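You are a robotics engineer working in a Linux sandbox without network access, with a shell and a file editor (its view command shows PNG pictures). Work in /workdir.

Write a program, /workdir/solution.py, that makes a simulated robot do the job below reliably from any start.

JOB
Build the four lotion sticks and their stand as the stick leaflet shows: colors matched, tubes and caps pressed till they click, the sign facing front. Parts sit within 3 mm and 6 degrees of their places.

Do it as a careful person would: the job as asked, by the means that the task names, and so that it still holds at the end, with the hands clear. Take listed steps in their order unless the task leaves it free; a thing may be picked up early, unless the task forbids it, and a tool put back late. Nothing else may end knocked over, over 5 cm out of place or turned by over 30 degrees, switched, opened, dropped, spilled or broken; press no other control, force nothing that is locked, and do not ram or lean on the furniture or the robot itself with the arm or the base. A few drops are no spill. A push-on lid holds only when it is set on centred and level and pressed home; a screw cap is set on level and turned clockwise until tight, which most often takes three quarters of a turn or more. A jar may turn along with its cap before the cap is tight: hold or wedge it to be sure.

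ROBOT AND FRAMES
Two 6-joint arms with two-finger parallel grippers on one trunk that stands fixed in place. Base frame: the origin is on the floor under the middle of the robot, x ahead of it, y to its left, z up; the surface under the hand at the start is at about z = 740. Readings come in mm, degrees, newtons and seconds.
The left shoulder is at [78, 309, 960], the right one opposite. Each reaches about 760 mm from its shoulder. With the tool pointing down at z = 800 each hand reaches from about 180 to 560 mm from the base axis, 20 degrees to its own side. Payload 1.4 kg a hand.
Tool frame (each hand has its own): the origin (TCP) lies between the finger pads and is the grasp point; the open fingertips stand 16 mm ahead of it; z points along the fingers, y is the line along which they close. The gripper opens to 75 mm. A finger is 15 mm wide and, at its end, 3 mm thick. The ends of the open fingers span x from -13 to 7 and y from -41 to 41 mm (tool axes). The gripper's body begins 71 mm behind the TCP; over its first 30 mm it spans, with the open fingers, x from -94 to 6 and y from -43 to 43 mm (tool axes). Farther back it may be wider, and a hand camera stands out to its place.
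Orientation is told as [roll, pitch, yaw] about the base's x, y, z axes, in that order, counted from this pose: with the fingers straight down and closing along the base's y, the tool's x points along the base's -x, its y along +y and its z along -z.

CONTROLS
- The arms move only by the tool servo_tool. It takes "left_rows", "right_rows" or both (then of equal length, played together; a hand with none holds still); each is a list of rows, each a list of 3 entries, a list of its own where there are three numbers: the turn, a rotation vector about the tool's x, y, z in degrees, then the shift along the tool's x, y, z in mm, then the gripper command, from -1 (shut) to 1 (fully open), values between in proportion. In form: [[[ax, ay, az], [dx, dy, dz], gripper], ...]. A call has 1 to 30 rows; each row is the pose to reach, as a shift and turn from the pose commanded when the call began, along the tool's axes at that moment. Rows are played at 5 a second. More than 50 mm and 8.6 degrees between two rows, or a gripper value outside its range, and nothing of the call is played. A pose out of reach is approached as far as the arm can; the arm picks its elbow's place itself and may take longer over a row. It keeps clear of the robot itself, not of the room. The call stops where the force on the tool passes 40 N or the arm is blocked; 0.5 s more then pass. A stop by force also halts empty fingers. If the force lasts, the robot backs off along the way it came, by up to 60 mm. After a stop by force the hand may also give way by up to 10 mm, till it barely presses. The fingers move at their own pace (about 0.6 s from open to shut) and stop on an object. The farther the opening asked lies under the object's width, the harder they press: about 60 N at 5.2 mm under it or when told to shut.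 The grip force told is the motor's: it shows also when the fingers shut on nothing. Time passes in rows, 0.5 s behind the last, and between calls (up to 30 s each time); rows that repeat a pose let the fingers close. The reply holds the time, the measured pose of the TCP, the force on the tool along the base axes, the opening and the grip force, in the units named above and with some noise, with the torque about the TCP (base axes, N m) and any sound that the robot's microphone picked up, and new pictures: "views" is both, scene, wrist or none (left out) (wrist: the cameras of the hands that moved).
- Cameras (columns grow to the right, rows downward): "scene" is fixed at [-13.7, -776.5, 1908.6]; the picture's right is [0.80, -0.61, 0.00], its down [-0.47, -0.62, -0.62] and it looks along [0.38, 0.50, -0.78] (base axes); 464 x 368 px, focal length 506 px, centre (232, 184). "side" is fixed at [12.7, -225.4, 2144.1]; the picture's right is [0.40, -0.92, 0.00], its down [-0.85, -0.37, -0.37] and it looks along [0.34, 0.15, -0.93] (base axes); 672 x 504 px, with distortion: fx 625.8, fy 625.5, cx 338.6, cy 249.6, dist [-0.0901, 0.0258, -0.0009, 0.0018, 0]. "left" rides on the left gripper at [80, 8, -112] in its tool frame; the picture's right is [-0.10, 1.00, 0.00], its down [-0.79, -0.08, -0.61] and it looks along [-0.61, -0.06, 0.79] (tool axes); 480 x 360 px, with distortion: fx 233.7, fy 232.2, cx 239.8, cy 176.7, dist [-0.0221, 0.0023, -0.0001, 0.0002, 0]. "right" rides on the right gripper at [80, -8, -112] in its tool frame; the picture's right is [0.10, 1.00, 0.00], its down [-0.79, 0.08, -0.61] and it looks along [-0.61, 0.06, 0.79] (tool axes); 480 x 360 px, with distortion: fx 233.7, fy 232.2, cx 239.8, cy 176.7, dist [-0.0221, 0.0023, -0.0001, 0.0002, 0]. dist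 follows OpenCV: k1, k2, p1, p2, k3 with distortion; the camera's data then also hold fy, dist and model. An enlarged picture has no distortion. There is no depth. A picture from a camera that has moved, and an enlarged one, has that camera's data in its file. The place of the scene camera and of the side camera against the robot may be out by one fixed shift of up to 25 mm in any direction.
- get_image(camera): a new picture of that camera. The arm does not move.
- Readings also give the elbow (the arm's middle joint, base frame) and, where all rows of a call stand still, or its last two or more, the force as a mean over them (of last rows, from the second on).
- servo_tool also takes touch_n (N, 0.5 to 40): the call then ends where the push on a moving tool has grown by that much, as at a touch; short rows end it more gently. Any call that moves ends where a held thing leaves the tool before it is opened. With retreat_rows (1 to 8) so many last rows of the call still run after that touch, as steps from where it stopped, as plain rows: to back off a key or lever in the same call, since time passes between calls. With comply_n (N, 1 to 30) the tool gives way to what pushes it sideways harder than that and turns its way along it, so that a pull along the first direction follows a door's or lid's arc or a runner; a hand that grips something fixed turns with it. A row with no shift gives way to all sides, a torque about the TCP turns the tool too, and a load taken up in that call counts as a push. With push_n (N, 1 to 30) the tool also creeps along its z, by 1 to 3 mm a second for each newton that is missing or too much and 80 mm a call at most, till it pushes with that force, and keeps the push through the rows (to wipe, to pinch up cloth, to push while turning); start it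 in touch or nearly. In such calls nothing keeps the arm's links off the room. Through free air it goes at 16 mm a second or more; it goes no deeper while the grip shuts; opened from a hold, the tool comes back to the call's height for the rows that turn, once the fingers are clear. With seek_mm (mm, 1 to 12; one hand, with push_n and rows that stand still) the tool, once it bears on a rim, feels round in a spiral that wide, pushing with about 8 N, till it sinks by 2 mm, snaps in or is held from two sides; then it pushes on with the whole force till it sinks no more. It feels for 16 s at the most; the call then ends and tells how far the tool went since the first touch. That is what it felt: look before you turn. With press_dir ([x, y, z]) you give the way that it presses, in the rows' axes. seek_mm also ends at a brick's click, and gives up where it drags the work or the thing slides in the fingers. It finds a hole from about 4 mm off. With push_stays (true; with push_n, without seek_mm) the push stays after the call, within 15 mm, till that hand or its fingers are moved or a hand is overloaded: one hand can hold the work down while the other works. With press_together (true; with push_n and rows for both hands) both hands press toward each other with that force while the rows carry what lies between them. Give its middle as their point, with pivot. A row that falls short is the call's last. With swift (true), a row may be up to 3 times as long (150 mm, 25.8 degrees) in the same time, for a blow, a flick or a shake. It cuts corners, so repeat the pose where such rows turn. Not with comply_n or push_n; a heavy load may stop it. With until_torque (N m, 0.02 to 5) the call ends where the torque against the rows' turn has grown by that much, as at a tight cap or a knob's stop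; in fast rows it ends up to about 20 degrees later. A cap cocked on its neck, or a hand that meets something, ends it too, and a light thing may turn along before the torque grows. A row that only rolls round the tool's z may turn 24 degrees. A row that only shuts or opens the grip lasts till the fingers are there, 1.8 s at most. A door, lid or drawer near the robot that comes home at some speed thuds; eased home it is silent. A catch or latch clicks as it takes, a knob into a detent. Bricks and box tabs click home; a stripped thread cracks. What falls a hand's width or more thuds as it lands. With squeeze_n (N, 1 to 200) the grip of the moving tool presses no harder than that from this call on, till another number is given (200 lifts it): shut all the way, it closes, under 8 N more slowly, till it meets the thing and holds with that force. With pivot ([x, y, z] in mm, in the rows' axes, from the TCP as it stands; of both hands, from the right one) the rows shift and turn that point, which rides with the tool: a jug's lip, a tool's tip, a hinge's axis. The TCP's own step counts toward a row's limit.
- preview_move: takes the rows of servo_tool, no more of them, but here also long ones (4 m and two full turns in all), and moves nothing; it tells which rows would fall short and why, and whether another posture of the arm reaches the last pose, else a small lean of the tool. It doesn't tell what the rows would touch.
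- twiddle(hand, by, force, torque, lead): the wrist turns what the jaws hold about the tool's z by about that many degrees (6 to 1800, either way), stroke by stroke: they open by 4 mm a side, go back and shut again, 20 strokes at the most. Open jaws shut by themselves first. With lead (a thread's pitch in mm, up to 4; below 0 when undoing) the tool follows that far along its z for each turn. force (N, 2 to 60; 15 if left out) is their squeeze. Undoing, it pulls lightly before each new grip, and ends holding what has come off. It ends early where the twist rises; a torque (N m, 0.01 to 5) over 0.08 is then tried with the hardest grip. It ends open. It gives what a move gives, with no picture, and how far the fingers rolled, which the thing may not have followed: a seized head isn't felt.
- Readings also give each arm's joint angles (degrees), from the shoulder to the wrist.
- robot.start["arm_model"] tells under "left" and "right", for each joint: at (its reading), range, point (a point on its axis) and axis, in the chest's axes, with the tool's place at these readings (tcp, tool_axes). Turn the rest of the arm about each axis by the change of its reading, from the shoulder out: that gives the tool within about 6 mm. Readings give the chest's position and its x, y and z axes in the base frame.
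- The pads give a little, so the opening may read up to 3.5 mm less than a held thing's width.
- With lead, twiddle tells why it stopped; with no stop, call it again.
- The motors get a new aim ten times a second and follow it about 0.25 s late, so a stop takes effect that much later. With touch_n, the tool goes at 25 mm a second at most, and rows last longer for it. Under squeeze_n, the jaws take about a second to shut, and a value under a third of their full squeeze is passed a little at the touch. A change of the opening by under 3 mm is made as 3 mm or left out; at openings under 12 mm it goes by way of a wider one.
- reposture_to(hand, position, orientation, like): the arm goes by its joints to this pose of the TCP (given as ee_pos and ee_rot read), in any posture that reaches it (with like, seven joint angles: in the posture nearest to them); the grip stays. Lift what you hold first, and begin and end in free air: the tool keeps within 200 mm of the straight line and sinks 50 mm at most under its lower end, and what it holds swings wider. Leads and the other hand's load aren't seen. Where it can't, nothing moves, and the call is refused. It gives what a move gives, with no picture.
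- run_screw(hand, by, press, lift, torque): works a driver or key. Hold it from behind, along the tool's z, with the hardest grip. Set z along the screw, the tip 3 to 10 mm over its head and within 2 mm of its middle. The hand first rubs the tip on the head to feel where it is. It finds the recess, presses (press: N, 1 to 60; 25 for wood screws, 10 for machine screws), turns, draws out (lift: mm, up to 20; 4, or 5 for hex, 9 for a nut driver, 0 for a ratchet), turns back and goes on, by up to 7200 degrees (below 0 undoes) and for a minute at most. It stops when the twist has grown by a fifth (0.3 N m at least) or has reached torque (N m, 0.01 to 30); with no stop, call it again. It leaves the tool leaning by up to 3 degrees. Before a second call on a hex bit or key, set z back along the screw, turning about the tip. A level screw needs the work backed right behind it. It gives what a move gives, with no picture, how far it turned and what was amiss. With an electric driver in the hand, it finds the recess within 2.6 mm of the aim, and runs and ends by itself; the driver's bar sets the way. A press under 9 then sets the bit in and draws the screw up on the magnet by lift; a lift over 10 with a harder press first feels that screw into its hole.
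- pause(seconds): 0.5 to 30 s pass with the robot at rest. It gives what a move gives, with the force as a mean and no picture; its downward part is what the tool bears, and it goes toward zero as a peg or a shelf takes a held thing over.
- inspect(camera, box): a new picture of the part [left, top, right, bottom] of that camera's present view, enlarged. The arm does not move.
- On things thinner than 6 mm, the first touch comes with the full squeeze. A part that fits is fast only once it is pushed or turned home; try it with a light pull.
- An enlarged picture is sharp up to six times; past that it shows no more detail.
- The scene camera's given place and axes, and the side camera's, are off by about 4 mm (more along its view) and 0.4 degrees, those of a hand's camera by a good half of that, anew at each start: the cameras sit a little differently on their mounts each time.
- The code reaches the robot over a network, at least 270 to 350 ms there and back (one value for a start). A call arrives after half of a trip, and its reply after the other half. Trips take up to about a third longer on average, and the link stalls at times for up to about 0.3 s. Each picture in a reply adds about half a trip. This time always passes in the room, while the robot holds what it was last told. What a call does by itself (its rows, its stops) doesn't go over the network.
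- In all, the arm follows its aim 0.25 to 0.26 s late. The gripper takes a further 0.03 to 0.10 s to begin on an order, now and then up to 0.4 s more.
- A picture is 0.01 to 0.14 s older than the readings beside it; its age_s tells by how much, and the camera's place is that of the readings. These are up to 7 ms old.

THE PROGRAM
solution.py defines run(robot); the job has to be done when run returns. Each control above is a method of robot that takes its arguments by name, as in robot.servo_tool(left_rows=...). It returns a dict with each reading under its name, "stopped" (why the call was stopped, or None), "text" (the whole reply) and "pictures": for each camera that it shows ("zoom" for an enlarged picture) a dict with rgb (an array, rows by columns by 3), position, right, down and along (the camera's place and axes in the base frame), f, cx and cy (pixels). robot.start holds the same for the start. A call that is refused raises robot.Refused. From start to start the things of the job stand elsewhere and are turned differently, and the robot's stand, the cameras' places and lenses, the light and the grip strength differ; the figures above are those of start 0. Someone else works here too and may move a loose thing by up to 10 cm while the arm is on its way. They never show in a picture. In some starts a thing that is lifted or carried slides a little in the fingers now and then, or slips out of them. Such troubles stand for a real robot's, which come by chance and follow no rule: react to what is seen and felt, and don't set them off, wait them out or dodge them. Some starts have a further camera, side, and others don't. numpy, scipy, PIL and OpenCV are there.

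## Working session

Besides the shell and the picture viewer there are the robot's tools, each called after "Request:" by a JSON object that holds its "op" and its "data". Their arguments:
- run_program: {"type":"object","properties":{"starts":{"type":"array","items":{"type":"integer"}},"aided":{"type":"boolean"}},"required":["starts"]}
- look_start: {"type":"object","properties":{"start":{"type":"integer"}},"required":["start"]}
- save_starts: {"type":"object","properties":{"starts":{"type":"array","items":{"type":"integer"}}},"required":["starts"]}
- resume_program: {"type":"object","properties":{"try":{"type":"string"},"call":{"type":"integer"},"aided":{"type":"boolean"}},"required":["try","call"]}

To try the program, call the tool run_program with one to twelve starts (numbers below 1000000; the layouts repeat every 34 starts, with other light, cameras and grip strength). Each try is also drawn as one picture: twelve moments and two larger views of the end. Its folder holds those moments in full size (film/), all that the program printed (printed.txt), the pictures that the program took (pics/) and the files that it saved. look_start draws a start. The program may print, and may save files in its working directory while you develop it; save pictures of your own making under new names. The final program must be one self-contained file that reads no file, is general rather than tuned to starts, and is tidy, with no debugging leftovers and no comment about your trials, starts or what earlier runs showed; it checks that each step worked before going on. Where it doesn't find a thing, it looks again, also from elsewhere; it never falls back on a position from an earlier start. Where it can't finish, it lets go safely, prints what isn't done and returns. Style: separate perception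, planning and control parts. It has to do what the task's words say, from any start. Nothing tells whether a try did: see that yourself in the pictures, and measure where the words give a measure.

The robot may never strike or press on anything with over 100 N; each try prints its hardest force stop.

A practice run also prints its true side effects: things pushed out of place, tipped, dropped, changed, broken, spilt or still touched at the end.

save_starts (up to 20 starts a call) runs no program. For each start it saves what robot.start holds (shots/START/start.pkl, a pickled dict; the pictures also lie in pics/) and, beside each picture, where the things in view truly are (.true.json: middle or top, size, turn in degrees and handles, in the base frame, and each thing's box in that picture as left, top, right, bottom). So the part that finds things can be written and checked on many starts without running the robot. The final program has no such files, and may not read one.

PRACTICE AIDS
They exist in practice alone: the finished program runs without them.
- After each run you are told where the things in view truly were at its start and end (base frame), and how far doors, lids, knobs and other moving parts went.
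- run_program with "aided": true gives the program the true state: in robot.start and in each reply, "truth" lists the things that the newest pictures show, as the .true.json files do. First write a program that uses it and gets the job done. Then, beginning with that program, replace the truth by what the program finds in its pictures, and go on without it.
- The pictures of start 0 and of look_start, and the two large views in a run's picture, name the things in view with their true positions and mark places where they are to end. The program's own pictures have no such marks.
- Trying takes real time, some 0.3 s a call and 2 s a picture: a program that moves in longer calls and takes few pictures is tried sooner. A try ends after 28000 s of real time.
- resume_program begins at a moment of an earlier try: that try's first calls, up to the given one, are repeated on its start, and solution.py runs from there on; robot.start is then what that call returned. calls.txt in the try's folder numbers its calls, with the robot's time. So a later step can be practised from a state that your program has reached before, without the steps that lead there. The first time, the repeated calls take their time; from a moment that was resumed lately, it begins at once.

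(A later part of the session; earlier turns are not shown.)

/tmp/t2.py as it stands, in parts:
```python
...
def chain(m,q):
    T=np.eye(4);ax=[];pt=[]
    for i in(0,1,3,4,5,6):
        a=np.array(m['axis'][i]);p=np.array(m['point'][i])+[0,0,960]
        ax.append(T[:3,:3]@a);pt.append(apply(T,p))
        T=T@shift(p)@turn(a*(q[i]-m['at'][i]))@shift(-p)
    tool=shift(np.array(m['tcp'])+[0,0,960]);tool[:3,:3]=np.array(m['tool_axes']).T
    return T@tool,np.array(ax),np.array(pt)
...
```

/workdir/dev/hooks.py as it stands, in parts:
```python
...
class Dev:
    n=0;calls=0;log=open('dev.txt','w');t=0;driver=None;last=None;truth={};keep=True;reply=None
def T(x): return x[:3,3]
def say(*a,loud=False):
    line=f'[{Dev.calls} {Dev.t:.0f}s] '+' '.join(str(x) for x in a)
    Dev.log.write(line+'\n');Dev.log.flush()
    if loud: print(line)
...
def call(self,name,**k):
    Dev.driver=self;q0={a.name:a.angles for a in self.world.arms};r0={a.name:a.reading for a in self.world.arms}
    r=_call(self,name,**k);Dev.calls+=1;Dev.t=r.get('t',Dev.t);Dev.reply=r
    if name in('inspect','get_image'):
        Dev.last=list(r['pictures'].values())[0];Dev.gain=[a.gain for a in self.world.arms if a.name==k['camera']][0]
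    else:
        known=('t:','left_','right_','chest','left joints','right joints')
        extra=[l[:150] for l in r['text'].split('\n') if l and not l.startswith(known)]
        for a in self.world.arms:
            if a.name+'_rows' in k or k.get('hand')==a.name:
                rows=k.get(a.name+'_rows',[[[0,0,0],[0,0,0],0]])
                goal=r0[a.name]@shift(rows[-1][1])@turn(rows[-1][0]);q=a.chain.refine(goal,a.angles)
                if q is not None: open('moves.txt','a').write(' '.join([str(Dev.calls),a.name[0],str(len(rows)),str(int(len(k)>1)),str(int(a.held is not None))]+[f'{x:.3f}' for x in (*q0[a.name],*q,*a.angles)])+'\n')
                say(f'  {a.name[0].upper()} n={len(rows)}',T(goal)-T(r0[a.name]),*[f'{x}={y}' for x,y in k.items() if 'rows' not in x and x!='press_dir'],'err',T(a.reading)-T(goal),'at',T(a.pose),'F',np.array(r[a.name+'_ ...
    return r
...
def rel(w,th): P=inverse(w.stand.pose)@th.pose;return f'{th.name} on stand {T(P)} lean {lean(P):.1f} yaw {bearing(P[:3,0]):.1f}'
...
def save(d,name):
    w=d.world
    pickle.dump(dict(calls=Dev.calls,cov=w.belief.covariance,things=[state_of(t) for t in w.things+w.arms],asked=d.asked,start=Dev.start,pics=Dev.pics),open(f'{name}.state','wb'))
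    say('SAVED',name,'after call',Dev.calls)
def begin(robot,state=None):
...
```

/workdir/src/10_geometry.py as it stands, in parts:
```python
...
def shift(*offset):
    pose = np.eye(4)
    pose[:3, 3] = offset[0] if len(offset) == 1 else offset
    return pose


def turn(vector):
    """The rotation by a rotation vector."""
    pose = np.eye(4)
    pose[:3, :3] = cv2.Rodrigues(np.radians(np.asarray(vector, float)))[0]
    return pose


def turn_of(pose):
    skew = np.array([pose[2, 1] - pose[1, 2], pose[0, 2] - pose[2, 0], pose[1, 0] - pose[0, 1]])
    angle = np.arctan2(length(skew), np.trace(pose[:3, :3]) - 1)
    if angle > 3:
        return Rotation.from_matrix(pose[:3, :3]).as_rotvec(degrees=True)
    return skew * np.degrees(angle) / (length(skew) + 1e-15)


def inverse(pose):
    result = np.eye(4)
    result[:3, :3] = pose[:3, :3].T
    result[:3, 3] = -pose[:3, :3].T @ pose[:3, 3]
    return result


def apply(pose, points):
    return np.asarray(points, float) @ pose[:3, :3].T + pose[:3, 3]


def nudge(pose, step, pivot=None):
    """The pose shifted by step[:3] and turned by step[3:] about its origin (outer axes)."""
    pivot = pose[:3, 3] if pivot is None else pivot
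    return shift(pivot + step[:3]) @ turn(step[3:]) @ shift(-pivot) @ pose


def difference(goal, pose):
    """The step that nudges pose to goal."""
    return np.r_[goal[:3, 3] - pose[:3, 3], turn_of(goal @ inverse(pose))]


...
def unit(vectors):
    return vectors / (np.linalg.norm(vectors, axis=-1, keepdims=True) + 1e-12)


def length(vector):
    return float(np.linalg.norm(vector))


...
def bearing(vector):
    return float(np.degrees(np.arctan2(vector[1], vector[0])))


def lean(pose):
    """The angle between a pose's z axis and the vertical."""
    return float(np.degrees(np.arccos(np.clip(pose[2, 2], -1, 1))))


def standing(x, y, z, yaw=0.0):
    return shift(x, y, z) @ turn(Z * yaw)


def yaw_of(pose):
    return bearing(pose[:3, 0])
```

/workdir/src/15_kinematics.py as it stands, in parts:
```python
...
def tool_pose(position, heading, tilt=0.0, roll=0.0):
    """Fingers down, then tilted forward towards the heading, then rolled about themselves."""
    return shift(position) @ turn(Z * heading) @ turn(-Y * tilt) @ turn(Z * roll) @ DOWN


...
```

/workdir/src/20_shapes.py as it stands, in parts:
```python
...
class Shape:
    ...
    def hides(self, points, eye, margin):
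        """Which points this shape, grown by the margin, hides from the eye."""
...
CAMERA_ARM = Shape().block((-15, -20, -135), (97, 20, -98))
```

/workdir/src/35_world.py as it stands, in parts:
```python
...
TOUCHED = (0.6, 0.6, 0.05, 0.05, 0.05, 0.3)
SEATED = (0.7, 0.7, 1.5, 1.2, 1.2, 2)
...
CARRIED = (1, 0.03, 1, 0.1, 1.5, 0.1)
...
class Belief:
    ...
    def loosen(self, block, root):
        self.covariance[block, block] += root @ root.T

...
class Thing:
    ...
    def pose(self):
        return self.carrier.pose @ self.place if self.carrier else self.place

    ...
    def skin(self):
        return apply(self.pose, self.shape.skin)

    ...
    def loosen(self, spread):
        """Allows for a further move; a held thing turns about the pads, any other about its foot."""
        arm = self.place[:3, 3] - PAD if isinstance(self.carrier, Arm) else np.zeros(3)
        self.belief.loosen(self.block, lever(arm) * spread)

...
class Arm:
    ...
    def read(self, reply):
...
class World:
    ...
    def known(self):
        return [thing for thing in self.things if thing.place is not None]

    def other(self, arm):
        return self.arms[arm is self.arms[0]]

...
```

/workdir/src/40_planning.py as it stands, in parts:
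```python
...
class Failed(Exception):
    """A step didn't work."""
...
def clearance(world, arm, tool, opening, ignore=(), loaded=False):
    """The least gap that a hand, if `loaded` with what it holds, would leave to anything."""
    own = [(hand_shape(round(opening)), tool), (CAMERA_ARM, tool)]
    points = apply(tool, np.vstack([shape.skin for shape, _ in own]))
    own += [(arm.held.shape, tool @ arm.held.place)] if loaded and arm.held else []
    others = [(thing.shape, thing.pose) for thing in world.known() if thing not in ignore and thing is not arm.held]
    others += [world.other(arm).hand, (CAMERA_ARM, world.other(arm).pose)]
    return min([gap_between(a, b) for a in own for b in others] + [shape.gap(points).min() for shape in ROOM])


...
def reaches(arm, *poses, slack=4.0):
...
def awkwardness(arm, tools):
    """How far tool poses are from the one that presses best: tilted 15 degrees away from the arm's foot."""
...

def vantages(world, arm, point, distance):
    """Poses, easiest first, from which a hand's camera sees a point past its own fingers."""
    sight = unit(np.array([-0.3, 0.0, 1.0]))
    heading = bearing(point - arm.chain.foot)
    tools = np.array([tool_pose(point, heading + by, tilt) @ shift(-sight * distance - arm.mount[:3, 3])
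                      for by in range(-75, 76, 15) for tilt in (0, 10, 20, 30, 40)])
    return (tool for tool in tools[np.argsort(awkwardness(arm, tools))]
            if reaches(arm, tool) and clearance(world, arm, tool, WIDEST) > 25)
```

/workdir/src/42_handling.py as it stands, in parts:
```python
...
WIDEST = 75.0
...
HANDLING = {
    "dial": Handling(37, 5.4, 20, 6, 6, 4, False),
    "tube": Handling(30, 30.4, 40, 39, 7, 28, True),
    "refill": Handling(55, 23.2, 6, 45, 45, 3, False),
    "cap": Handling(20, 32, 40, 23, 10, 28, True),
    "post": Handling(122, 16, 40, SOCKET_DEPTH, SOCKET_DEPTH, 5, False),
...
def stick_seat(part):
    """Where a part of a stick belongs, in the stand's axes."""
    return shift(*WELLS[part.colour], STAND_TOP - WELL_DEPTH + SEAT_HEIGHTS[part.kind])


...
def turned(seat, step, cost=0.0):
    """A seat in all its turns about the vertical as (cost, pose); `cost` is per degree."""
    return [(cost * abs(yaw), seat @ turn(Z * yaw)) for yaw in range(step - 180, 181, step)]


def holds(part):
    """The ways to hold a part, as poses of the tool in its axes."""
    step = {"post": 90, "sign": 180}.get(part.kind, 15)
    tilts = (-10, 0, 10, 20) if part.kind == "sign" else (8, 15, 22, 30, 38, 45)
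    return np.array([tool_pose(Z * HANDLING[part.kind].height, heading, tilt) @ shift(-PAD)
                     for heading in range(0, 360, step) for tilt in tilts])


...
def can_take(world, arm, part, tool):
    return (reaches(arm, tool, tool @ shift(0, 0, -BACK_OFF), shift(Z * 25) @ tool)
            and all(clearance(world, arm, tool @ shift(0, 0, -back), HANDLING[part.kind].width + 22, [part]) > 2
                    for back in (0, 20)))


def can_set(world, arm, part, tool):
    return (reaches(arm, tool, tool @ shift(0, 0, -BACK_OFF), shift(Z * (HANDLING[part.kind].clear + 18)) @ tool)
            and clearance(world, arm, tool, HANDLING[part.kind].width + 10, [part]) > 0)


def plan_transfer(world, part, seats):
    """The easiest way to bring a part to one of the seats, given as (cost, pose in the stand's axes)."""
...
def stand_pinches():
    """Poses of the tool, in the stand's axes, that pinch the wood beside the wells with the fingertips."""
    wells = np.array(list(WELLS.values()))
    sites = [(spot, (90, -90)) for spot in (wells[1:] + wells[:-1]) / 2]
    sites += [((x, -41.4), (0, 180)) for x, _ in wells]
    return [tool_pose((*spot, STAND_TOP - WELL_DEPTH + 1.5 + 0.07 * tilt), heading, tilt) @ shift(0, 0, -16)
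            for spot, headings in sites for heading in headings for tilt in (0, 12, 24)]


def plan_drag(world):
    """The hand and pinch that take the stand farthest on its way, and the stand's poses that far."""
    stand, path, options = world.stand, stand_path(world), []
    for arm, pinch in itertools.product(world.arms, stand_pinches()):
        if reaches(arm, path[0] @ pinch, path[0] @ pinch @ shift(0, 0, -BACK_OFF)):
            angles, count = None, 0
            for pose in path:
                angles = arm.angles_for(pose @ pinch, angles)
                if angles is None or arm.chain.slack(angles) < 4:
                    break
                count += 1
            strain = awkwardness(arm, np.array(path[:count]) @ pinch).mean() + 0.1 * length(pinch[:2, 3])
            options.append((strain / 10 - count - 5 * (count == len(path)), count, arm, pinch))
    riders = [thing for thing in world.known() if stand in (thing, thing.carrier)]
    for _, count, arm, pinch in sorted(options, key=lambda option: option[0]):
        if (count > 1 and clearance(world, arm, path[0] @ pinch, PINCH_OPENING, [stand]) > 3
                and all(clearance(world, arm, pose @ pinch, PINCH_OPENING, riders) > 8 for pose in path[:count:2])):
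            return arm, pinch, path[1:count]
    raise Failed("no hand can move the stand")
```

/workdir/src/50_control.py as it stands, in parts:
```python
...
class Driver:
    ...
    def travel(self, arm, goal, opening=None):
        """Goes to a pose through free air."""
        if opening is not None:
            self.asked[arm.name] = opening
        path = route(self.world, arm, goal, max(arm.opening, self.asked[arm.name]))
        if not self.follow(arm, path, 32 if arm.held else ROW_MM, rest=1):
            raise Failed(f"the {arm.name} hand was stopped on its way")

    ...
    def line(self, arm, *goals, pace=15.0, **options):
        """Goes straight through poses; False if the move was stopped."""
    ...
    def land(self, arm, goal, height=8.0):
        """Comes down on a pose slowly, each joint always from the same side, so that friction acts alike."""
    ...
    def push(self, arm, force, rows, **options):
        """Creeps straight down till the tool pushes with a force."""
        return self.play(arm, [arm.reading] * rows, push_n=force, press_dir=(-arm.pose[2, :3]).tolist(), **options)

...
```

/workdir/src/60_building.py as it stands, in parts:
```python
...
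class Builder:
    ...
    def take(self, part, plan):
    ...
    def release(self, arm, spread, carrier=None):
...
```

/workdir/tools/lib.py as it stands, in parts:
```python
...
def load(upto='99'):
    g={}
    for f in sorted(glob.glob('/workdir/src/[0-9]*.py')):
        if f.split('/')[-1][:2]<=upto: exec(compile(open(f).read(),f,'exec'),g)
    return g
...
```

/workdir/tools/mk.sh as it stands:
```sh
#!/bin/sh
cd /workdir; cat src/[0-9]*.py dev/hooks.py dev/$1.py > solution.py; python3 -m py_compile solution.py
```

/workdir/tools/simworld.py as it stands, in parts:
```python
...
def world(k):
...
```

View /workdir/start0/pics/000_side.png

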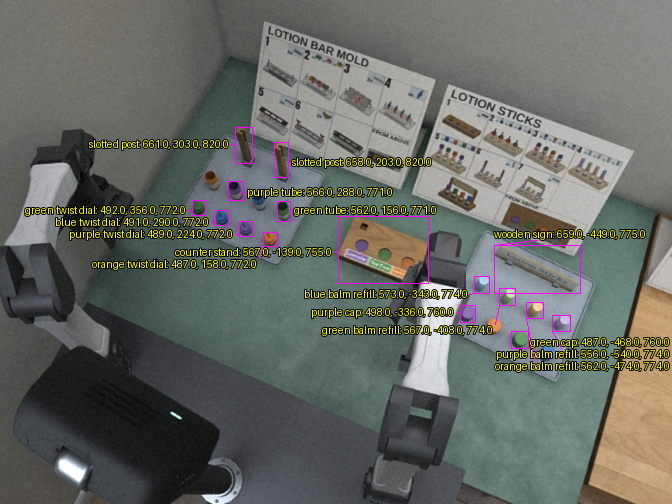

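```bash
cd /workdir && cat > tools/st.py <<'E'
"""offline: load a saved state -> world"""
import sys,pickle,numpy as np
sys.path.insert(0,'/workdir/tools')
from lib import *
g=load('99');globals().update(g);np.set_printoptions(precision=1,suppress=True,linewidth=200)
def state(f):
    s=pickle.load(open(f,'rb'));w=World(s['start'],s['pics'])
    by={t.name:t for t in w.things+w.arms};w.belief.covariance=s['cov']
    for t,v in zip(w.things+w.arms,s['things']): t.__dict__.update({k:(by[x[1]] if isinstance(x,tuple) and x and x[0]=='ref' else x) for k,x in v.items()})
    return w
E
cat > /tmp/a.py <<'E'
exec(open('/workdir/tools/st.py').read())
w=state('runs/009_start1/purple_dial.state')
for t in w.known(): print(t.name,t.pose[:3,3],round(yaw_of(t.pose)),round(lean(t.pose),1))
for a in w.arms: print(a.name,a.pose[:3,3],a.errors)
p=w.parts['dial'][1];a=w.arms[0]
print(sum(can_take(w,a,p,p.pose@h) for h in holds(p)),sum(can_set(w,a,p,w.stand.pose@stick_seat(p)@h) for h in holds(p)))
for h in holds(p)[::13]:
    t=w.stand.pose@stick_seat(p)@h
    print(reaches(a,t),round(clearance(w,a,t,15,[p]),1),end=' | ')
E
python3 /tmp/a.py; tail -22 runs/009_start1/dev.txt | cut -c1-200
```

```text
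stand [296.  -20.4 739.8] -91 0.2
left tray [532.4 176.6 740. ] -95 0.0
right tray [ 571.2 -399.2  740. ] -98 0.0
purple dial [284.6  67.9 763.9] 14 0.3
green dial [453.9 284.8 745.3] 0 0.1
orange dial [433.6  86.4 745.2] 0 0.1
blue dial [447.1 218.7 745.4] 0 0.2
purple tube [521.4 210.5 744.7] -95 0.1
green tube [507.9  78.6 744.8] -95 0.0
orange tube [528.1 276.7 744.8] -95 0.0
blue tube [514.7 144.6 744.7] -95 0.1
purple refill [ 545.2 -498.4  745. ] 0 0.1
green refill [ 563.2 -366.6  745. ] 0 0.1
orange refill [ 554.  -432.4  745. ] 0 0.1
blue refill [ 571.8 -300.9  745. ] 0 0.1
purple cap [ 496.7 -290.6  745. ] 0 0.0
green cap [ 478.5 -421.7  745. ] 0 0.0
orange cap [ 487.5 -356.1  745. ] 0 0.0
blue cap [ 469.4 -487.6  745. ] 0 0.0
first post [616.6 218.5 745.1] -97 0.0
second post [607.7 118.1 745. ] -99 0.1
sign [ 651.7 -412.3  745. ] -98 0.3
left [ 291.8  349.9 1000.3] [ 0.2  0.5  0.   1.5  0.1 -3.9 -0.3  4.6  2.1 -0.2 -0.   0.2 -0.   0.  -0.1 -1.1  0.2 -0.7  0.  -0.   0. ]
right [271.4  46.5 838.7] [-0.1  0.4  0.1 -0.8 -1.  -2.1 -3.3  1.   0.5  0.6 -1.3 -2.  -0.3 -0.2 -0.   2.8  1.9 -0.9  0.  -0.1 -0.1]
82 0
True -32.1 | True -27.3 | True -30.0 | True -34.4 | True -27.1 | False -25.0 | False -28.2 | False -32.7 | False -27.8 | False -28.8 | True -34.5 | True -32.1 | [85 121s] hover miss [0.4 0.6 9. ] turn [ 0.1  0.1 -0.1] grasp [16.9  0.1 36.8]
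[85 121s] SAVED purple_dial_hover after call 85
[86 123s]   R n=7 [0. 0. 0.] push_n=3 err [-0.1  0.2 -9.2] at [283.4  64.7 804.3] F [-0.9 -0.9  6.7] w 5.1 18.7 
[86 123s] down miss [ 0.3  0.9 -0.1] turn [ 0.2 -0.  -0.2] grasp [16.9  0.1 36.8]
[87 123s]   fit97 pDia:0.61 Sta:0.94 bDia:0.85 gDia:0.00 (6) seen 0.63 [-0.2  0.1 -0.2  0.  -0.1  0.2] [-0.4  0.4  0.  -0.1 -0.1  0.2]
[87 123s]   fit98 pDia:0.61 Sta:0.94 bDia:0.85 pTub:0.85 (5) seen 0.63 [-0.2  0.1 -0.2  0.  -0.1  0.2] [-0.4  0.4  0.  -0.1 -0.1  0.2]
[87 123s] look True miss [-0.   1.1  0.1] turn [ 0.1 -0.   0. ] grasp [16.8  0.1 36.8]
[88 126s]   R n=4 [0. 0. 0.] comply_n=1 err [-0.1  0.  -0.2] at [282.8  65.  804. ] F [-0.7 -1.6  6.6] w 5.1 18.5 
[89 128s]   R n=2 [0. 0. 0.] squeeze_n=200 err [0.1 0.2 0.8] at [282.9  65.2 804.8] F [ 0.2 -0.1  0.2] w 15.2 0.0 
[90 130s]   R n=4 [-11.5 -19.3  39. ] err [-0.2  0.9 -4.6] at [271.3  47.3 839.6] F [ 0.2  0.6 -2.1] w 15.2 0.0 
[91 130s]   fit99 pDia:0.79 Sta:0.97 bDia:0.80 pTub:0.80 (4) seen 0.84 [-0.1 -0.6 -0.7 -0.1  0.  -0.1] [ 0.1  0.1  0.2  0.1 -0.1  0. ]
[91 130s] after True purple dial on stand [-88.1 -12.2  24.1] lean 0.1 yaw 105.0
[91 130s] SAVED purple_dial after call 91
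[91 130s] Traceback (most recent call last):
  File "solution.py", line 1631, in run
    for p in w.parts[kind]: build(b,p)
                            ~~~~~^^^^^
  File "<string>", line 44, in build
  File "solution.py", line 1176, in plan_transfer
    raise Failed(f"no hand can bring the {part.name} to its place")
<run_path>.Failed: no hand can bring the green dial to its place
```

```bash
cd /workdir && python3 - <<'E'
import re
p='src/40_planning.py';s=open(p).read()
s=s.replace("""    others += [world.other(arm).hand, (CAMERA_ARM, world.other(arm).pose)]
""","""    if world.other(arm) not in ignore:
        others += [world.other(arm).hand, (CAMERA_ARM, world.other(arm).pose)]
""")
open(p,'w').write(s)
p='src/42_handling.py';s=open(p).read()
s=s.replace("""            and all(clearance(world, arm, tool @ shift(0, 0, -back), HANDLING[part.kind].width + 22, [part]) > 2
                    for back in (0, 20)))""","""            and all(clearance(world, arm, tool @ shift(0, 0, -back), HANDLING[part.kind].width + 22,
                              [part, *world.arms]) > 2 for back in (0, 20)))""")
s=s.replace("HANDLING[part.kind].width + 10, [part]) > 0)","HANDLING[part.kind].width + 10, [part, *world.arms]) > 0)")
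s=s.replace("""    riders = [thing for thing in world.known() if stand in (thing, thing.carrier)]
""","""    riders = [thing for thing in world.known() if stand in (thing, thing.carrier)] + world.arms
""").replace("PINCH_OPENING, [stand]) > 3","PINCH_OPENING, [stand, *world.arms]) > 3")
open(p,'w').write(s)
E
cat > dev/x.py <<'E'
def base_of(w,part):
    k={'tube':'dial','refill':'tube','cap':'tube'}.get(part.kind)
    return [p for p in w.parts[k] if p.colour==part.colour] if k else w.parts['post'] if part.kind=='sign' else []
def seat_of(w,part,seat):
    base=base_of(w,part)
    if part.kind=='sign':
        a,b=sorted((apply(p.place,(0,0,150)) for p in base),key=lambda p:p[0])
        seat=standing(*((a+b)/2)[:2],seat[2,3],bearing(b-a))
    elif base:
        h=seat[2,3]+HANDLING[part.kind].mouth-base[0].place[2,3]
        seat=shift((apply(base[0].place,Z*h)-seat[:3,3])*(1,1,0))@seat
    return w.stand.pose@seat
class Ins:
    def __init__(s,b,part,seat,observer=None):
        s.b,s.d,s.w,s.part,s.seat,s.H=b,b.driver,b.world,part,seat,HANDLING[part.kind];s.arm=part.carrier;s.obs=observer
        s.base=base_of(s.w,part)
    def goal(s,h): return shift(Z*h)@seat_of(s.w,s.part,s.seat)@inverse(s.part.place)
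    def miss(s): return difference(s.part.pose,seat_of(s.w,s.part,s.seat))
    def look(s,tag='',touched=False):
        part,w=s.part,s.w
        part.loosen(CARRIED if touched else np.multiply(CARRIED,.3))
        if touched:
            for t in s.base: t.loosen((.3,.3,.1,.5,.5,0))
            w.stand.loosen(TOUCHED)
        mouth=shift(Z*s.H.mouth)@seat_of(w,part,s.seat)
        pts=np.vstack([part.skin]+[t.skin for t in s.base]+[apply(mouth,part.shape.skin[part.shape.skin[:,2]<3])])
        ok=[s.b.scout.look(a,[part]+(s.base or [w.stand]),pts,12) for a in ([s.obs] if s.obs else [])+[s.arm]]
        m=s.miss();say(tag,part.name,ok,m[:3],m[3:],'grasp',T(part.place),'F',np.array(Dev.F),*[f'lean {lean(t.place):.1f}' for t in s.base],loud=Dev.loud);return m
    def come(s):
        d,H=s.d,s.H
        d.travel(s.arm,s.goal(H.clear+18));s.part.loosen(CARRIED)
        s.b.scout.look(s.arm,[s.w.stand]);s.look('high')
        if H.clear>H.mouth:
            d.line(s.arm,s.goal(H.clear+6),rest=1);s.look('clear')
            d.line(s.arm,s.goal(H.mouth+10),rest=1,pace=8)
    def aim(s,tol,above=2.5):
        d,H=s.d,s.H;gain=1
        for k in range(8):
            d.land(s.arm,nudge(s.arm.pose,gain*difference(s.goal(H.mouth+above),s.arm.pose)));m=s.look(f'land{k}')
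            if length(m[:2])<tol*(1+.1*k): return m
            gain=1 if length(m[:2])>2 or k==0 else .6
        return m
    def probe(s,m,depth=3.5):
        s.d.line(s.arm,shift(-Z*(m[2]-s.H.mouth+depth))@s.arm.pose,pace=1.4);m=s.look('probe',True)
        return m[2]<s.H.mouth-depth+1.0
    def enter(s,tol,depth=3.5):
        for k in range(4):
            if s.probe(s.aim(tol),depth): return True
            s.d.line(s.arm,shift(Z*10)@s.arm.pose,pace=3);s.look('up',True)
        return False
    def press(s):
        d,H=s.d,s.H;d.sounds.clear()
        d.push(s.arm,3,int(s.miss()[2]/3)+5);m=s.look('down',True)
        for f in ((10,16,22,28) if H.snaps else ()):
            if d.sounds: break
            d.push(s.arm,f,5);say('push',f,s.miss()[:3],Dev.F,d.sounds,loud=Dev.loud)
        if H.snaps: s.look('pressed',True)
    def finish(s):
        b=s.b;b.release(s.arm,SEATED,s.w.stand);s.part.built=True
        say('after',b.scout.look(s.arm,[s.part],margin=25),rel(s.w,s.part),loud=Dev.loud)
def seats_of(part):
    return [(0,stick_seat(part))] if part.kind=='tube' else turned(stick_seat(part),15)
def pick_up(b,part,seats=None):
    w=b.world;plan=plan_transfer(w,part,seats or seats_of(part))
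    say('=====',part.name,plan.arm.name,'tilt',round(180-lean(plan.hold)),'headings',round(bearing(-(part.pose@plan.hold)[:3,0])),round(bearing(-(w.stand.pose@plan.seat@plan.hold)[:3,0])),loud=True)
    b.take(part,plan);say('held',T(part.place),turn_of(plan.hold@part.place),plan.arm.opening,loud=Dev.loud);return plan
def build(b,part,seats=None,tol=.9):
    plan=pick_up(b,part,seats)
    i=Ins(b,part,plan.seat);i.come();save(b.driver,part.name.replace(' ','_')+'_hover')
    if part.kind=='refill':
        if not i.enter(tol): raise Failed('no entry')
    else: i.aim(1.3)
    i.press();i.finish();save(b.driver,part.name.replace(' ','_'))
E
python3 - <<'E'
p='/workdir/dev/hooks.py';s=open(p).read()
s=s.replace("keep=True;reply=None","keep=True;reply=None;F=0;loud=False")
s=s.replace("                rows=k.get(a.name+'_rows'","                Dev.F=r[a.name+'_ft_force'];rows=k.get(a.name+'_rows'")
open(p,'w').write(s)
E
cat > dev/e9.py <<'E'
exec(open('/workdir/dev/x.py').read())
def run(robot):
    d=begin(robot,'/workdir/runs/009_start6/blue_tube.state');w=d.world;b=Builder(d)
    try:
        for p,sq in zip(w.parts['refill'],(6,12,25,60)):
            HANDLING['refill']=HANDLING['refill']._replace(squeeze=sq);build(b,p)
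        for p in w.parts['cap']: build(b,p)
    except Exception as e:
        say(traceback.format_exc()[-700:],loud=True)
E
tools/mk.sh e9
```

```text
(no output)
```

Request:
{"op": "resume_program", "data": {"try": "009_start6", "call": 300}}

```text
start 6: the program ran to its end; ended at 881 s after 246 calls; force stops 0; side effects: none; picture: runs/013_start6/film.png
truly, at the start (base frame, mm): counter stand middle [488.0, -65.0, 755.0], turned -85.0 degrees; purple twist dial middle [490.0, 216.0, 772.0], turned -85.0 degrees; purple balm refill middle [564.0, -514.0, 774.0], turned -82.0 degrees; green twist dial middle [478.0, 348.0, 772.0], turned -85.0 degrees; green balm refill middle [547.0, -383.0, 774.0], turned -82.0 degrees; orange twist dial middle [496.0, 151.0, 772.0], turned -85.0 degrees; orange balm refill middle [555.0, -449.0, 774.0], turned -82.0 degrees; blue twist dial middle [484.0, 282.0, 772.0], turned -85.0 degrees; blue balm refill middle [538.0, -318.0, 774.0], turned -82.0 degrees; slotted post middle [652.0, 315.0, 820.0], turned -85.0 degrees; slotted post middle [661.0, 215.0, 820.0], turned -85.0 degrees; wooden sign middle [645.0, -403.0, 775.0], turned -82.0 degrees; purple tube middle [559.0, 289.0, 771.0], turned -85.0 degrees; purple cap middle [463.0, -328.0, 760.0], turned -82.0 degrees; green tube middle [571.0, 158.0, 771.0], turned -85.0 degrees; green cap middle [481.0, -459.0, 760.0], turned -82.0 degrees
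truly, at the end (base frame, mm): counter stand middle [306.0, 1.0, 755.0], turned -92.0 degrees; purple twist dial middle [297.0, 89.0, 790.0], turned -162.0 degrees; purple balm refill middle [297.0, 89.0, 817.0], turned -1.0 degrees; green twist dial middle [296.0, 31.0, 790.0], turned -129.0 degrees; green balm refill middle [296.0, 31.0, 817.0], turned -8.0 degrees; orange twist dial middle [293.0, -27.0, 790.0], turned -128.0 degrees; orange balm refill middle [292.0, -27.0, 817.0], turned -26.0 degrees; blue twist dial middle [292.0, -85.0, 790.0], turned -147.0 degrees; blue balm refill middle [292.0, -85.0, 817.0], turned -47.0 degrees; slotted post middle [652.0, 315.0, 820.0], turned -84.0 degrees; slotted post middle [661.0, 215.0, 820.0], turned -85.0 degrees; wooden sign middle [645.0, -403.0, 775.0], turned -82.0 degrees; purple tube middle [297.0, 89.0, 807.0], turned -90.0 degrees; purple cap middle [298.0, 89.0, 839.0], turned -20.0 degrees; green tube middle [296.0, 31.0, 807.0], turned -90.0 degrees; green cap middle [296.0, 31.0, 838.0], turned -9.0 degrees
[300 0s] ===== purple refill right tilt 22 headings -30 58
[329 508s] ===== green refill right tilt 15 headings -15 57
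[356 557s] ===== orange refill right tilt 15 headings -15 43
[387 614s] ===== blue refill right tilt 15 headings 0 43
[415 660s] ===== purple cap right tilt 15 headings 0 58
[447 713s] ===== green cap right tilt 15 headings -15 58
[479 767s] ===== orange cap right tilt 15 headings -15 43
[513 824s] ===== blue cap right tilt 15 headings -30 43
```

```bash
cd /workdir && grep -vE "^\[[0-9]+ [0-9]+s\]   |SAVED" runs/013_start6/dev.txt | cut -c1-170 | sed 's/\[True\]//' | head -90
```

```text
[300 0s] ===== purple refill right tilt 22 headings -30 58
[314 479s] held [17.8  0.1 55.3] [-0.  -0.3  0. ] 21.8
[317 486s] high purple refill  [-1.6 -1.8 57.3] [-1.5  0.7 -0.2] grasp [18.5  0.2 54.9] F [ 1.9  4.2 -0.3] lean 0.8
[319 491s] land0 purple refill  [ 0.7 -1.6 49.2] [-0.  -0.2 -0.1] grasp [18.5  0.2 54.8] F [0.2 0.  1.4] lean 0.8
[321 494s] land1 purple refill  [ 0.8  0.  48.4] [-0.  -0.3  0.1] grasp [18.5  0.2 54.9] F [-0.2 -1.   1.8] lean 0.8
[323 497s] probe purple refill  [ 1.2  0.6 41.3] [-0.1 -0.4  0.1] grasp [18.4  0.2 54.9] F [-0.2 -0.7  1.3] lean 0.7
[325 503s] down purple refill  [ 0.3  0.7 13.7] [ 0.1 -0.4  0.1] grasp [18.1  0.2 55.1] F [0.5 1.4 1. ] lean 1.9
[329 508s] after False purple refill on stand [-86.4  -9.1  60.5] lean 0.5 yaw -179.9
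[329 508s] ===== green refill right tilt 15 headings -15 57
[341 527s] held [13.8  0.5 60.9] [ 0.7  0.7 -0. ] 21.6
[344 533s] high green refill  [ 3.  -2.7 56.9] [-1.4  1.2 -0.7] grasp [14.   0.6 60.9] F [2.5 3.9 0.5] lean 1.1
[346 538s] land0 green refill  [-0.9  1.5 51.9] [-0.  -0.2  0.2] grasp [13.9  0.6 61. ] F [-1.  -0.9  1.3] lean 1.1
[348 542s] land1 green refill  [ 0.7 -0.7 48.5] [-0.1 -0.3 -0. ] grasp [13.9  0.6 61. ] F [1.  0.9 1.2] lean 1.0
[350 545s] probe green refill  [ 0.9 -0.  41.6] [-0.3 -0.2 -0. ] grasp [14.   0.6 61. ] F [ 0.3 -0.1  1.7] lean 0.8
[352 551s] down green refill  [ 0.9  1.2 19. ] [ 0.1 -0.6 -0. ] grasp [13.8  0.6 61. ] F [-1.1 -1.8  0.6] lean 0.9
[356 557s] after False green refill on stand [-28.4  -9.9  65.9] lean 0.6 yaw 165.0
[356 557s] ===== orange refill right tilt 15 headings -15 43
[368 575s] held [15.3 -0.1 60.5] [0.2 1.2 0. ] 21.6
[371 581s] high orange refill  [ 1.2  2.1 62.1] [-0.7  0.5  0.5] grasp [15.3 -0.1 60.4] F [ 2.2  1.4 -0.3] lean 1.2
[373 586s] land0 orange refill  [-1.5 -1.3 48.1] [ 0.  -0.4 -0.6] grasp [15.3 -0.1 60.5] F [-0.1  0.6  0.5] lean 1.2
[375 590s] land1 orange refill  [ 0.7  0.7 48.3] [-0.2 -0.  -0.1] grasp [15.3 -0.1 60.5] F [-0.1 -0.4  1.1] lean 1.1
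[377 594s] land2 orange refill  [-0.3 -1.1 47.4] [-0.2 -0.2  0.1] grasp [15.3 -0.1 60.6] F [ 0.2 -0.6  0.6] lean 1.1
[379 598s] land3 orange refill  [ 0.1  0.4 47.3] [0. 0. 0.] grasp [15.2 -0.1 60.6] F [0.  0.  1.6] lean 1.0
[381 602s] probe orange refill  [-0.1 -0.3 42.2] [ 0.  -0.1  0.1] grasp [15.1 -0.1 60.6] F [0.2 1.4 4.1] lean 0.7
[383 608s] down orange refill  [ 0.6  0.5 36.4] [-0.1 -0.   0.1] grasp [15.2 -0.1 60.7] F [-0.7  0.3  0.3] lean 0.5
[387 614s] after False orange refill on stand [ 29.3 -11.1  83.2] lean 0.1 yaw 150.1
[387 614s] ===== blue refill right tilt 15 headings 0 43
[400 632s] held [10.8 -0.4 58. ] [-0.4  0.5 -0. ] 21.6
[403 636s] high blue refill  [ 1.4  1.6 62.7] [-0.1  0.6  0.2] grasp [10.9 -0.3 58.2] F [ 1.3  1.7 -0.6] lean 0.5
[405 641s] land0 blue refill  [-0.4 -2.6 50.9] [-0.  -0.1  0. ] grasp [10.8 -0.3 58.2] F [-0.8  0.2  1.2] lean 0.4
[407 645s] land1 blue refill  [-0.  -0.2 46.5] [ 0.1 -0.  -0.3] grasp [10.8 -0.2 58.2] F [-0.5  0.   0.9] lean 0.4
[409 648s] probe blue refill  [ 0.9  0.1 41.5] [-0.1  0.2 -0.1] grasp [10.9 -0.2 58.3] F [-0.2  0.1  1.6] lean 0.1
[411 654s] down blue refill  [ 0.8  0.3 22.7] [-0.1  0.1 -0.1] grasp [11.  -0.2 58.2] F [-1.3  0.3  1.2] lean 0.6
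[415 660s] after False blue refill on stand [ 88.5 -10.6  69.6] lean 0.2 yaw 134.9
[415 660s] ===== purple cap right tilt 15 headings 0 58
[424 673s] held [ 4.9 -0.1 24.1] [-0.1  0.5  0. ] 30.8
[427 679s] high purple cap  [ 2.7 -3.3 42.6] [-0.   0.2  0.1] grasp [ 5.1 -0.2 24.1] F [0.5 0.9 1.4] lean 1.1
[429 683s] clear purple cap  [ 0.2 -1.3 27.5] [-0.2  0.  -0.2] grasp [ 5.1 -0.2 24.1] F [1.6 2.9 0.4] lean 1.0
[432 688s] land0 purple cap  [-2.   0.9 12.2] [ 0.1 -0.1 -0. ] grasp [ 5.1 -0.2 24.1] F [0.2 0.3 1.7] lean 1.0
[434 691s] land1 purple cap  [-2.2 -0.6 10.9] [-0.1 -0.  -0.1] grasp [ 5.1 -0.2 24. ] F [-0.3 -0.5 -0.4] lean 1.0
[436 695s] land2 purple cap  [ 1.   1.  13.9] [-0.  -0.1 -0.2] grasp [ 5.1 -0.2 24. ] F [-0.3  0.9  1.3] lean 1.0
[438 699s] down purple cap  [ 2.   1.4 10. ] [ 0.1 -0.1 -0. ] grasp [ 5.  -0.2 24.1] F [1.8 3.4 5. ] lean 0.7
[439 701s] push 10 [2.5 0.9 9.2] [0.7, 3.1, 11.5] []
[440 703s] push 16 [2.  0.8 8. ] [0.8, 0.6, 17.9] []
[441 705s] push 22 [2.2 1.2 7.2] [-0.8, 0.9, 22.9] []
[442 707s] push 28 [2.6 2.  4.6] [-1.8, -1.6, 27.3] []
[443 707s] pressed purple cap  [2.9 2.6 8.6] [-1.3  1.1  0. ] grasp [ 6.  -0.2 23.3] F [-1.8 -1.6 27.3] lean 1.3
[447 713s] after True purple cap on stand [-91.8  -8.2  88.4] lean 0.4 yaw 150.0
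[447 713s] ===== green cap right tilt 15 headings -15 58
[460 733s] held [ 2.2 -0.1 24.9] [-0.2  0.   0. ] 31.1
[463 740s] high green cap  [-1.  -2.5 43.3] [-0.3  0.5  0.1] grasp [ 2.4 -0.1 24.9] F [0. 0. 1.] lean 0.7
[465 743s] clear green cap  [ 1.3 -0.1 28.6] [-0.2  0.1  0.1] grasp [ 2.3 -0.2 24.8] F [ 0.7 -0.7  1.2] lean 0.7
[468 748s] land0 green cap  [-1.   0.7 13.6] [-0.1 -0.2 -0. ] grasp [ 2.3 -0.2 24.9] F [0.  0.6 0.7] lean 0.7
[470 752s] down green cap  [-0.4  0.3  9.7] [-0.3 -0.3 -0. ] grasp [ 2.3 -0.2 24.8] F [-0.2 -0.3  4.1] lean 0.4
[471 755s] push 10 [-0.3 -0.6  8.9] [0.4, 0.9, 11.2] []
[472 757s] push 16 [ 0.1 -0.4  8.1] [-0.9, -1.6, 14.9] []
[473 759s] push 22 [ 0.5  0.1 -0. ] [-0.7, -0.9, 9.5] []
[474 761s] push 28 [ 0.7  1.4 -3.8] [-1.7, -2.7, 27.1] ['heard: snap']
[475 761s] pressed green cap  [ 0.1  0.5 -1.1] [-1.2  0.3  0. ] grasp [ 3.1 -0.2 24.2] F [-1.7 -2.7 27.1] lean 1.7
[479 767s] after True green cap on stand [-31.1 -10.5  80.1] lean 0.6 yaw 165.1
[479 767s] ===== orange cap right tilt 15 headings -15 43
[492 786s] held [ 2.7 -0.1 25.3] [-0.1  0.1  0. ] 31.1
[495 791s] high orange cap  [-2.7 -1.2 40.5] [-0.   0.2  0.2] grasp [ 2.8 -0.1 25.3] F [1.6 3.1 0.3] lean 1.0
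[497 795s] clear orange cap  [-0.2  0.6 31.1] [0.1 0.1 0. ] grasp [ 2.8 -0.1 25.2] F [-0.1 -0.4  1.7] lean 1.0
[500 800s] land0 orange cap  [ 1.3 -2.4 11.1] [-0.5 -0.4 -0.4] grasp [ 2.8 -0.1 25.2] F [0.6 0.7 2.6] lean 1.0
[502 804s] land1 orange cap  [ 1.2  0.4 13.3] [-0.2 -0.1  0.1] grasp [ 2.8 -0.1 25.3] F [0.4 0.3 1.7] lean 1.0
[504 808s] down orange cap  [ 0.9  0.4 10. ] [-0.1  0.   0.2] grasp [ 2.7 -0.1 25.4] F [1.1 1.3 6.5] lean 0.8
[505 811s] push 10 [1.3 0.2 9.7] [0.5, 2.5, 10.6] []
[506 813s] push 16 [1.1 0.2 8.7] [-1.1, -0.1, 18.6] []
[507 815s] push 22 [1.9 0.4 7.6] [-2.7, -2.5, 22.1] []
[508 817s] push 28 [3.  2.  4.8] [-1.7, -1.9, 26.5] []
[509 817s] pressed orange cap  [3.  2.3 7.5] [0.3 0.1 0.1] grasp [ 3.6 -0.1 25.3] F [-1.7 -1.9 26.5] lean 1.2
[513 824s] after True orange cap on stand [18.9 -4.9 80.3] lean 3.0 yaw 150.0
[513 824s] ===== blue cap right tilt 15 headings -30 43
[525 842s] held [ 2.  -0.1 25.6] [-0.   0.3  0. ] 30.8
[528 848s] high blue cap  [-4.9 -1.6 45.5] [-0.7  0.6  0.1] grasp [ 2.1 -0.1 25.7] F [2.4 3.3 0.3] lean 0.2
[530 852s] clear blue cap  [ 2.  -1.9 29.8] [ 0.1 -0.3 -0.1] grasp [ 2.  -0.1 25.7] F [-0.5  1.5  1.2] lean 0.4
[533 857s] land0 blue cap  [-1.1 -1.1 12.4] [-0.1  0.1 -0.1] grasp [ 2.  -0.2 25.7] F [-0.4  0.   1.2] lean 0.6
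[535 861s] land1 blue cap  [ 0.6  0.8 12.1] [ 0.1 -0.1 -0. ] grasp [ 2.1 -0.2 25.7] F [-1.   0.6  1. ] lean 0.7
[537 865s] down blue cap  [ 0.4  0.2 10.3] [-0.   0.1 -0. ] grasp [ 2.2 -0.2 25.6] F [-2.3 -1.4  3.9] lean 0.8
[538 868s] push 10 [-0.2  0.   9.7] [0.3, 0.2, 10.7] []
[539 870s] push 16 [0.2 0.3 9.2] [-1.3, -0.3, 16.7] []
[540 872s] push 22 [1.8 1.1 7.7] [-1.4, -1.1, 21.7] []
[541 874s] push 28 [4.5 3.7 2. ] [-1.5, -0.5, 16.3] []
[542 874s] pressed blue cap  [-0.4 -0.8  4.5] [-7.6  8.6  0.3] grasp [ 6.2 -0.1 22.7] F [-1.5 -0.5 16.3] lean 2.5
[546 880s] after False blue cap on stand [82.8 -7.9 85.5] lean 10.9 yaw 165.7
```

View /workdir/runs/013_start6/film.png

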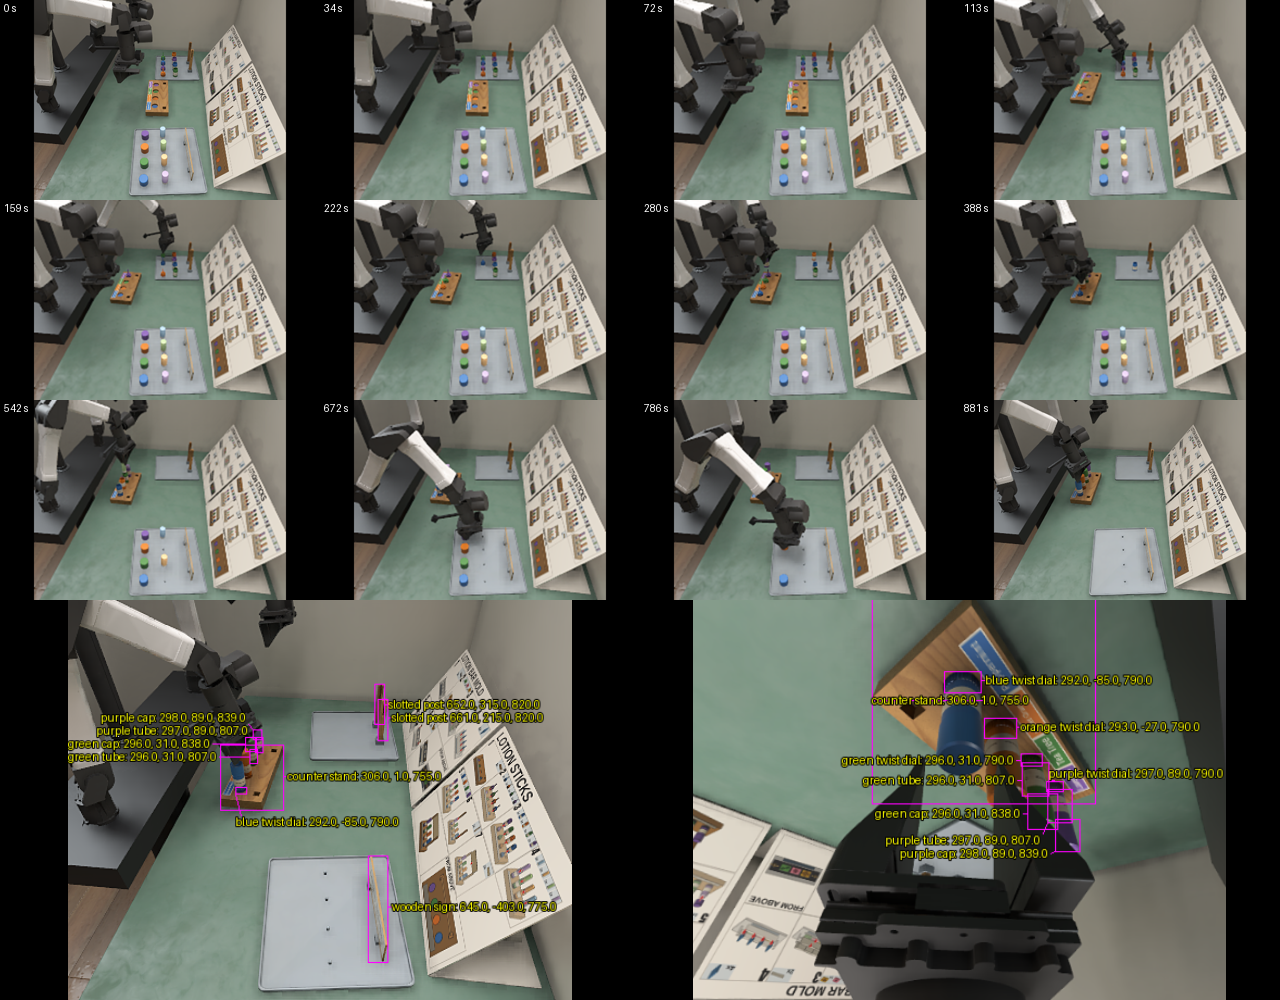

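```bash
cd /workdir && python3 - <<'E'
p='src/40_planning.py';s=open(p).read()
i=s.index('def vantages')
s=s[:i]+'''def vantages(world, arm, points, distance, but=(), across=None):
    """Poses, best first, from which a hand's camera sees points past its own fingers.

    The things `but` may hide the points; a line of sight at right angles to `across` is preferred.
    """
    middle, sight = points.mean(0), unit(np.array([-0.3, 0.0, 1.0]))
    heading = bearing(middle - arm.chain.foot)
    tools = np.array([tool_pose(middle, heading + by, tilt) @ shift(-sight * distance - arm.mount[:3, 3])
                      for by in range(-75, 76, 15) for tilt in (10, 20, 30, 40)])
    bodies = [(thing.shape, thing.pose) for thing in world.known() if thing not in but and thing.kind != "tray"]
    bodies += [world.other(arm).hand, (CAMERA_ARM, world.other(arm).pose)]
    points, costs = points[::1 + len(points) // 40], 0.5 * awkwardness(arm, tools)
    for k, eye in enumerate((tools @ arm.mount)[:, :3, 3]):
        hidden = [shape.hides(apply(inverse(pose), points), apply(inverse(pose), eye), 1.0) for shape, pose in bodies]
        costs[k] += 100 * np.any(hidden, axis=0).mean()
        if across is not None:
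            costs[k] += 40 * (unit((middle - eye)[:2]) @ unit(across[:2])) ** 2
    return (tool for tool in tools[np.argsort(costs)]
            if reaches(arm, tool) and clearance(world, arm, tool, WIDEST) > 25)
'''
open(p,'w').write(s)
p='dev/x.py';s=open(p).read()
s=s.replace("""    def come(s):
""","""    def post_observer(s):
        w,part=s.w,s.part;o=w.other(s.arm)
        mouth=shift(Z*s.H.mouth)@seat_of(w,part,s.seat);foot=part.shape.skin[part.shape.skin[:,2]<3]
        pts=np.vstack([apply(shift(Z*h)@mouth,foot) for h in(-8 if s.base else 1,3,12)])
        for dist in(210,260):
            for tool in vantages(w,o,pts,dist,[part]+s.base,pts.mean(0)-T(s.arm.camera)):
                s.d.travel(o,tool,WIDEST);s.obs=o;say('observer',T(tool),round(180-lean(tool)),'sight',round(bearing(pts.mean(0)-T(o.camera))),round(bearing(pts.mean(0)-T(s.arm.camera))),loud=True)
                s.b.scout.look(o,[w.stand]);return
    def come(s):
""")
open(p,'w').write(s)
E
grep SAVED runs/013_start6/dev.txt | cut -d' ' -f4,7 | tr '\n' ' '
cat > dev/e10.py <<'E'
exec(open('/workdir/dev/x.py').read())
def run(robot):
    d=begin(robot,'/workdir/runs/013_start6/purple_cap_hover.state');w=d.world;b=Builder(d);a=w.arms[1];part=a.held
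    seat=stick_seat(part)@turn(Z*yaw_of(inverse(w.stand.pose)@part.pose))
    try:
        i=Ins(b,part,seat);i.look('single');i.post_observer();i.look('both');i.look('both');Dev.keep=False
        for off in((0,0),(1,0),(0,1),(-1,0),(0,-1),(1.2,1.2),(-1.2,-1.2),(0,0)):
            for k in range(2): d.land(a,shift(*off,0)@i.goal(12.5));m=i.look('land')
            r=d.push(a,8,3,seek_mm=3)
            m2=i.look('seek',True);print(off,m[:3],'->',m2[:3],f'lean {lean(i.base[0].place):.1f}',(r['stopped'] or '')[:150],[l[:200] for l in r['text'].split('\n') if 'seek' in l or 'felt' in l][:1],d.sounds)
            if d.sounds: break
            d.line(a,i.goal(17),pace=3);i.look('up',True)
    except Exception as e:
        say(traceback.format_exc()[-700:],loud=True)
E
tools/mk.sh e10
```

```text
purple_refill_hover 317 purple_refill 329 green_refill_hover 344 green_refill 356 orange_refill_hover 371 orange_refill 387 blue_refill_hover 403 blue_refill 415 purple_cap_hover 430 purple_cap 447 green_cap_hover 466 green_cap 479 orange_cap_hover 498 orange_cap 513 blue_cap_hover 531 blue_cap 546 
```

Request:
{"op": "resume_program", "data": {"try": "013_start6", "call": 430}}

```text
start 6: the program ran to its end; ended at 700 s after 9 calls; force stops 0; side effects: stick purple cap is still touched; picture: runs/014_start6/film.png
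truly, at the start (base frame, mm): counter stand middle [488.0, -65.0, 755.0], turned -85.0 degrees; purple twist dial middle [490.0, 216.0, 772.0], turned -85.0 degrees; purple balm refill middle [564.0, -514.0, 774.0], turned -82.0 degrees; green twist dial middle [478.0, 348.0, 772.0], turned -85.0 degrees; green balm refill middle [547.0, -383.0, 774.0], turned -82.0 degrees; orange twist dial middle [496.0, 151.0, 772.0], turned -85.0 degrees; orange balm refill middle [555.0, -449.0, 774.0], turned -82.0 degrees; blue twist dial middle [484.0, 282.0, 772.0], turned -85.0 degrees; blue balm refill middle [538.0, -318.0, 774.0], turned -82.0 degrees; slotted post middle [652.0, 315.0, 820.0], turned -85.0 degrees; slotted post middle [661.0, 215.0, 820.0], turned -85.0 degrees; wooden sign middle [645.0, -403.0, 775.0], turned -82.0 degrees; purple tube middle [559.0, 289.0, 771.0], turned -85.0 degrees; purple cap middle [463.0, -328.0, 760.0], turned -82.0 degrees; green tube middle [571.0, 158.0, 771.0], turned -85.0 degrees; green cap middle [481.0, -459.0, 760.0], turned -82.0 degrees
truly, at the end (base frame, mm): counter stand middle [306.0, 1.0, 755.0], turned -92.0 degrees; purple twist dial middle [298.0, 89.0, 790.0], turned -162.0 degrees; purple balm refill middle [297.0, 89.0, 817.0], turned 0.0 degrees; green twist dial middle [295.0, 30.0, 790.0], turned -130.0 degrees; green balm refill middle [295.0, 30.0, 817.0], turned -8.0 degrees; orange twist dial middle [293.0, -27.0, 790.0], turned -129.0 degrees; orange balm refill middle [293.0, -26.0, 817.0], turned -27.0 degrees; blue twist dial middle [291.0, -85.0, 790.0], turned -146.0 degrees; blue balm refill middle [292.0, -85.0, 817.0], turned -46.0 degrees; slotted post middle [652.0, 315.0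, 820.0], turned -84.0 degrees; slotted post middle [661.0, 215.0, 820.0], turned -85.0 degrees; wooden sign middle [645.0, -403.0, 775.0], turned -82.0 degrees; purple tube middle [297.0, 88.0, 807.0], turned -90.0 degrees; purple cap middle [297.0, 88.0, 838.0], turned -24.0 degrees; green tube middle [295.0, 30.0, 807.0], turned -91.0 degrees; green cap middle [481.0, -459.0, 760.0], turned -82.0 degrees
(0, 0) [-1.1 -0.3 11.5] -> [-0.6 -0.7  0.3] lean 0.8 stopped in row 3 (right hand): it sank and bears again, or is held from two sides; the commanded pose is now the measured one [] ['heard: snap']
```

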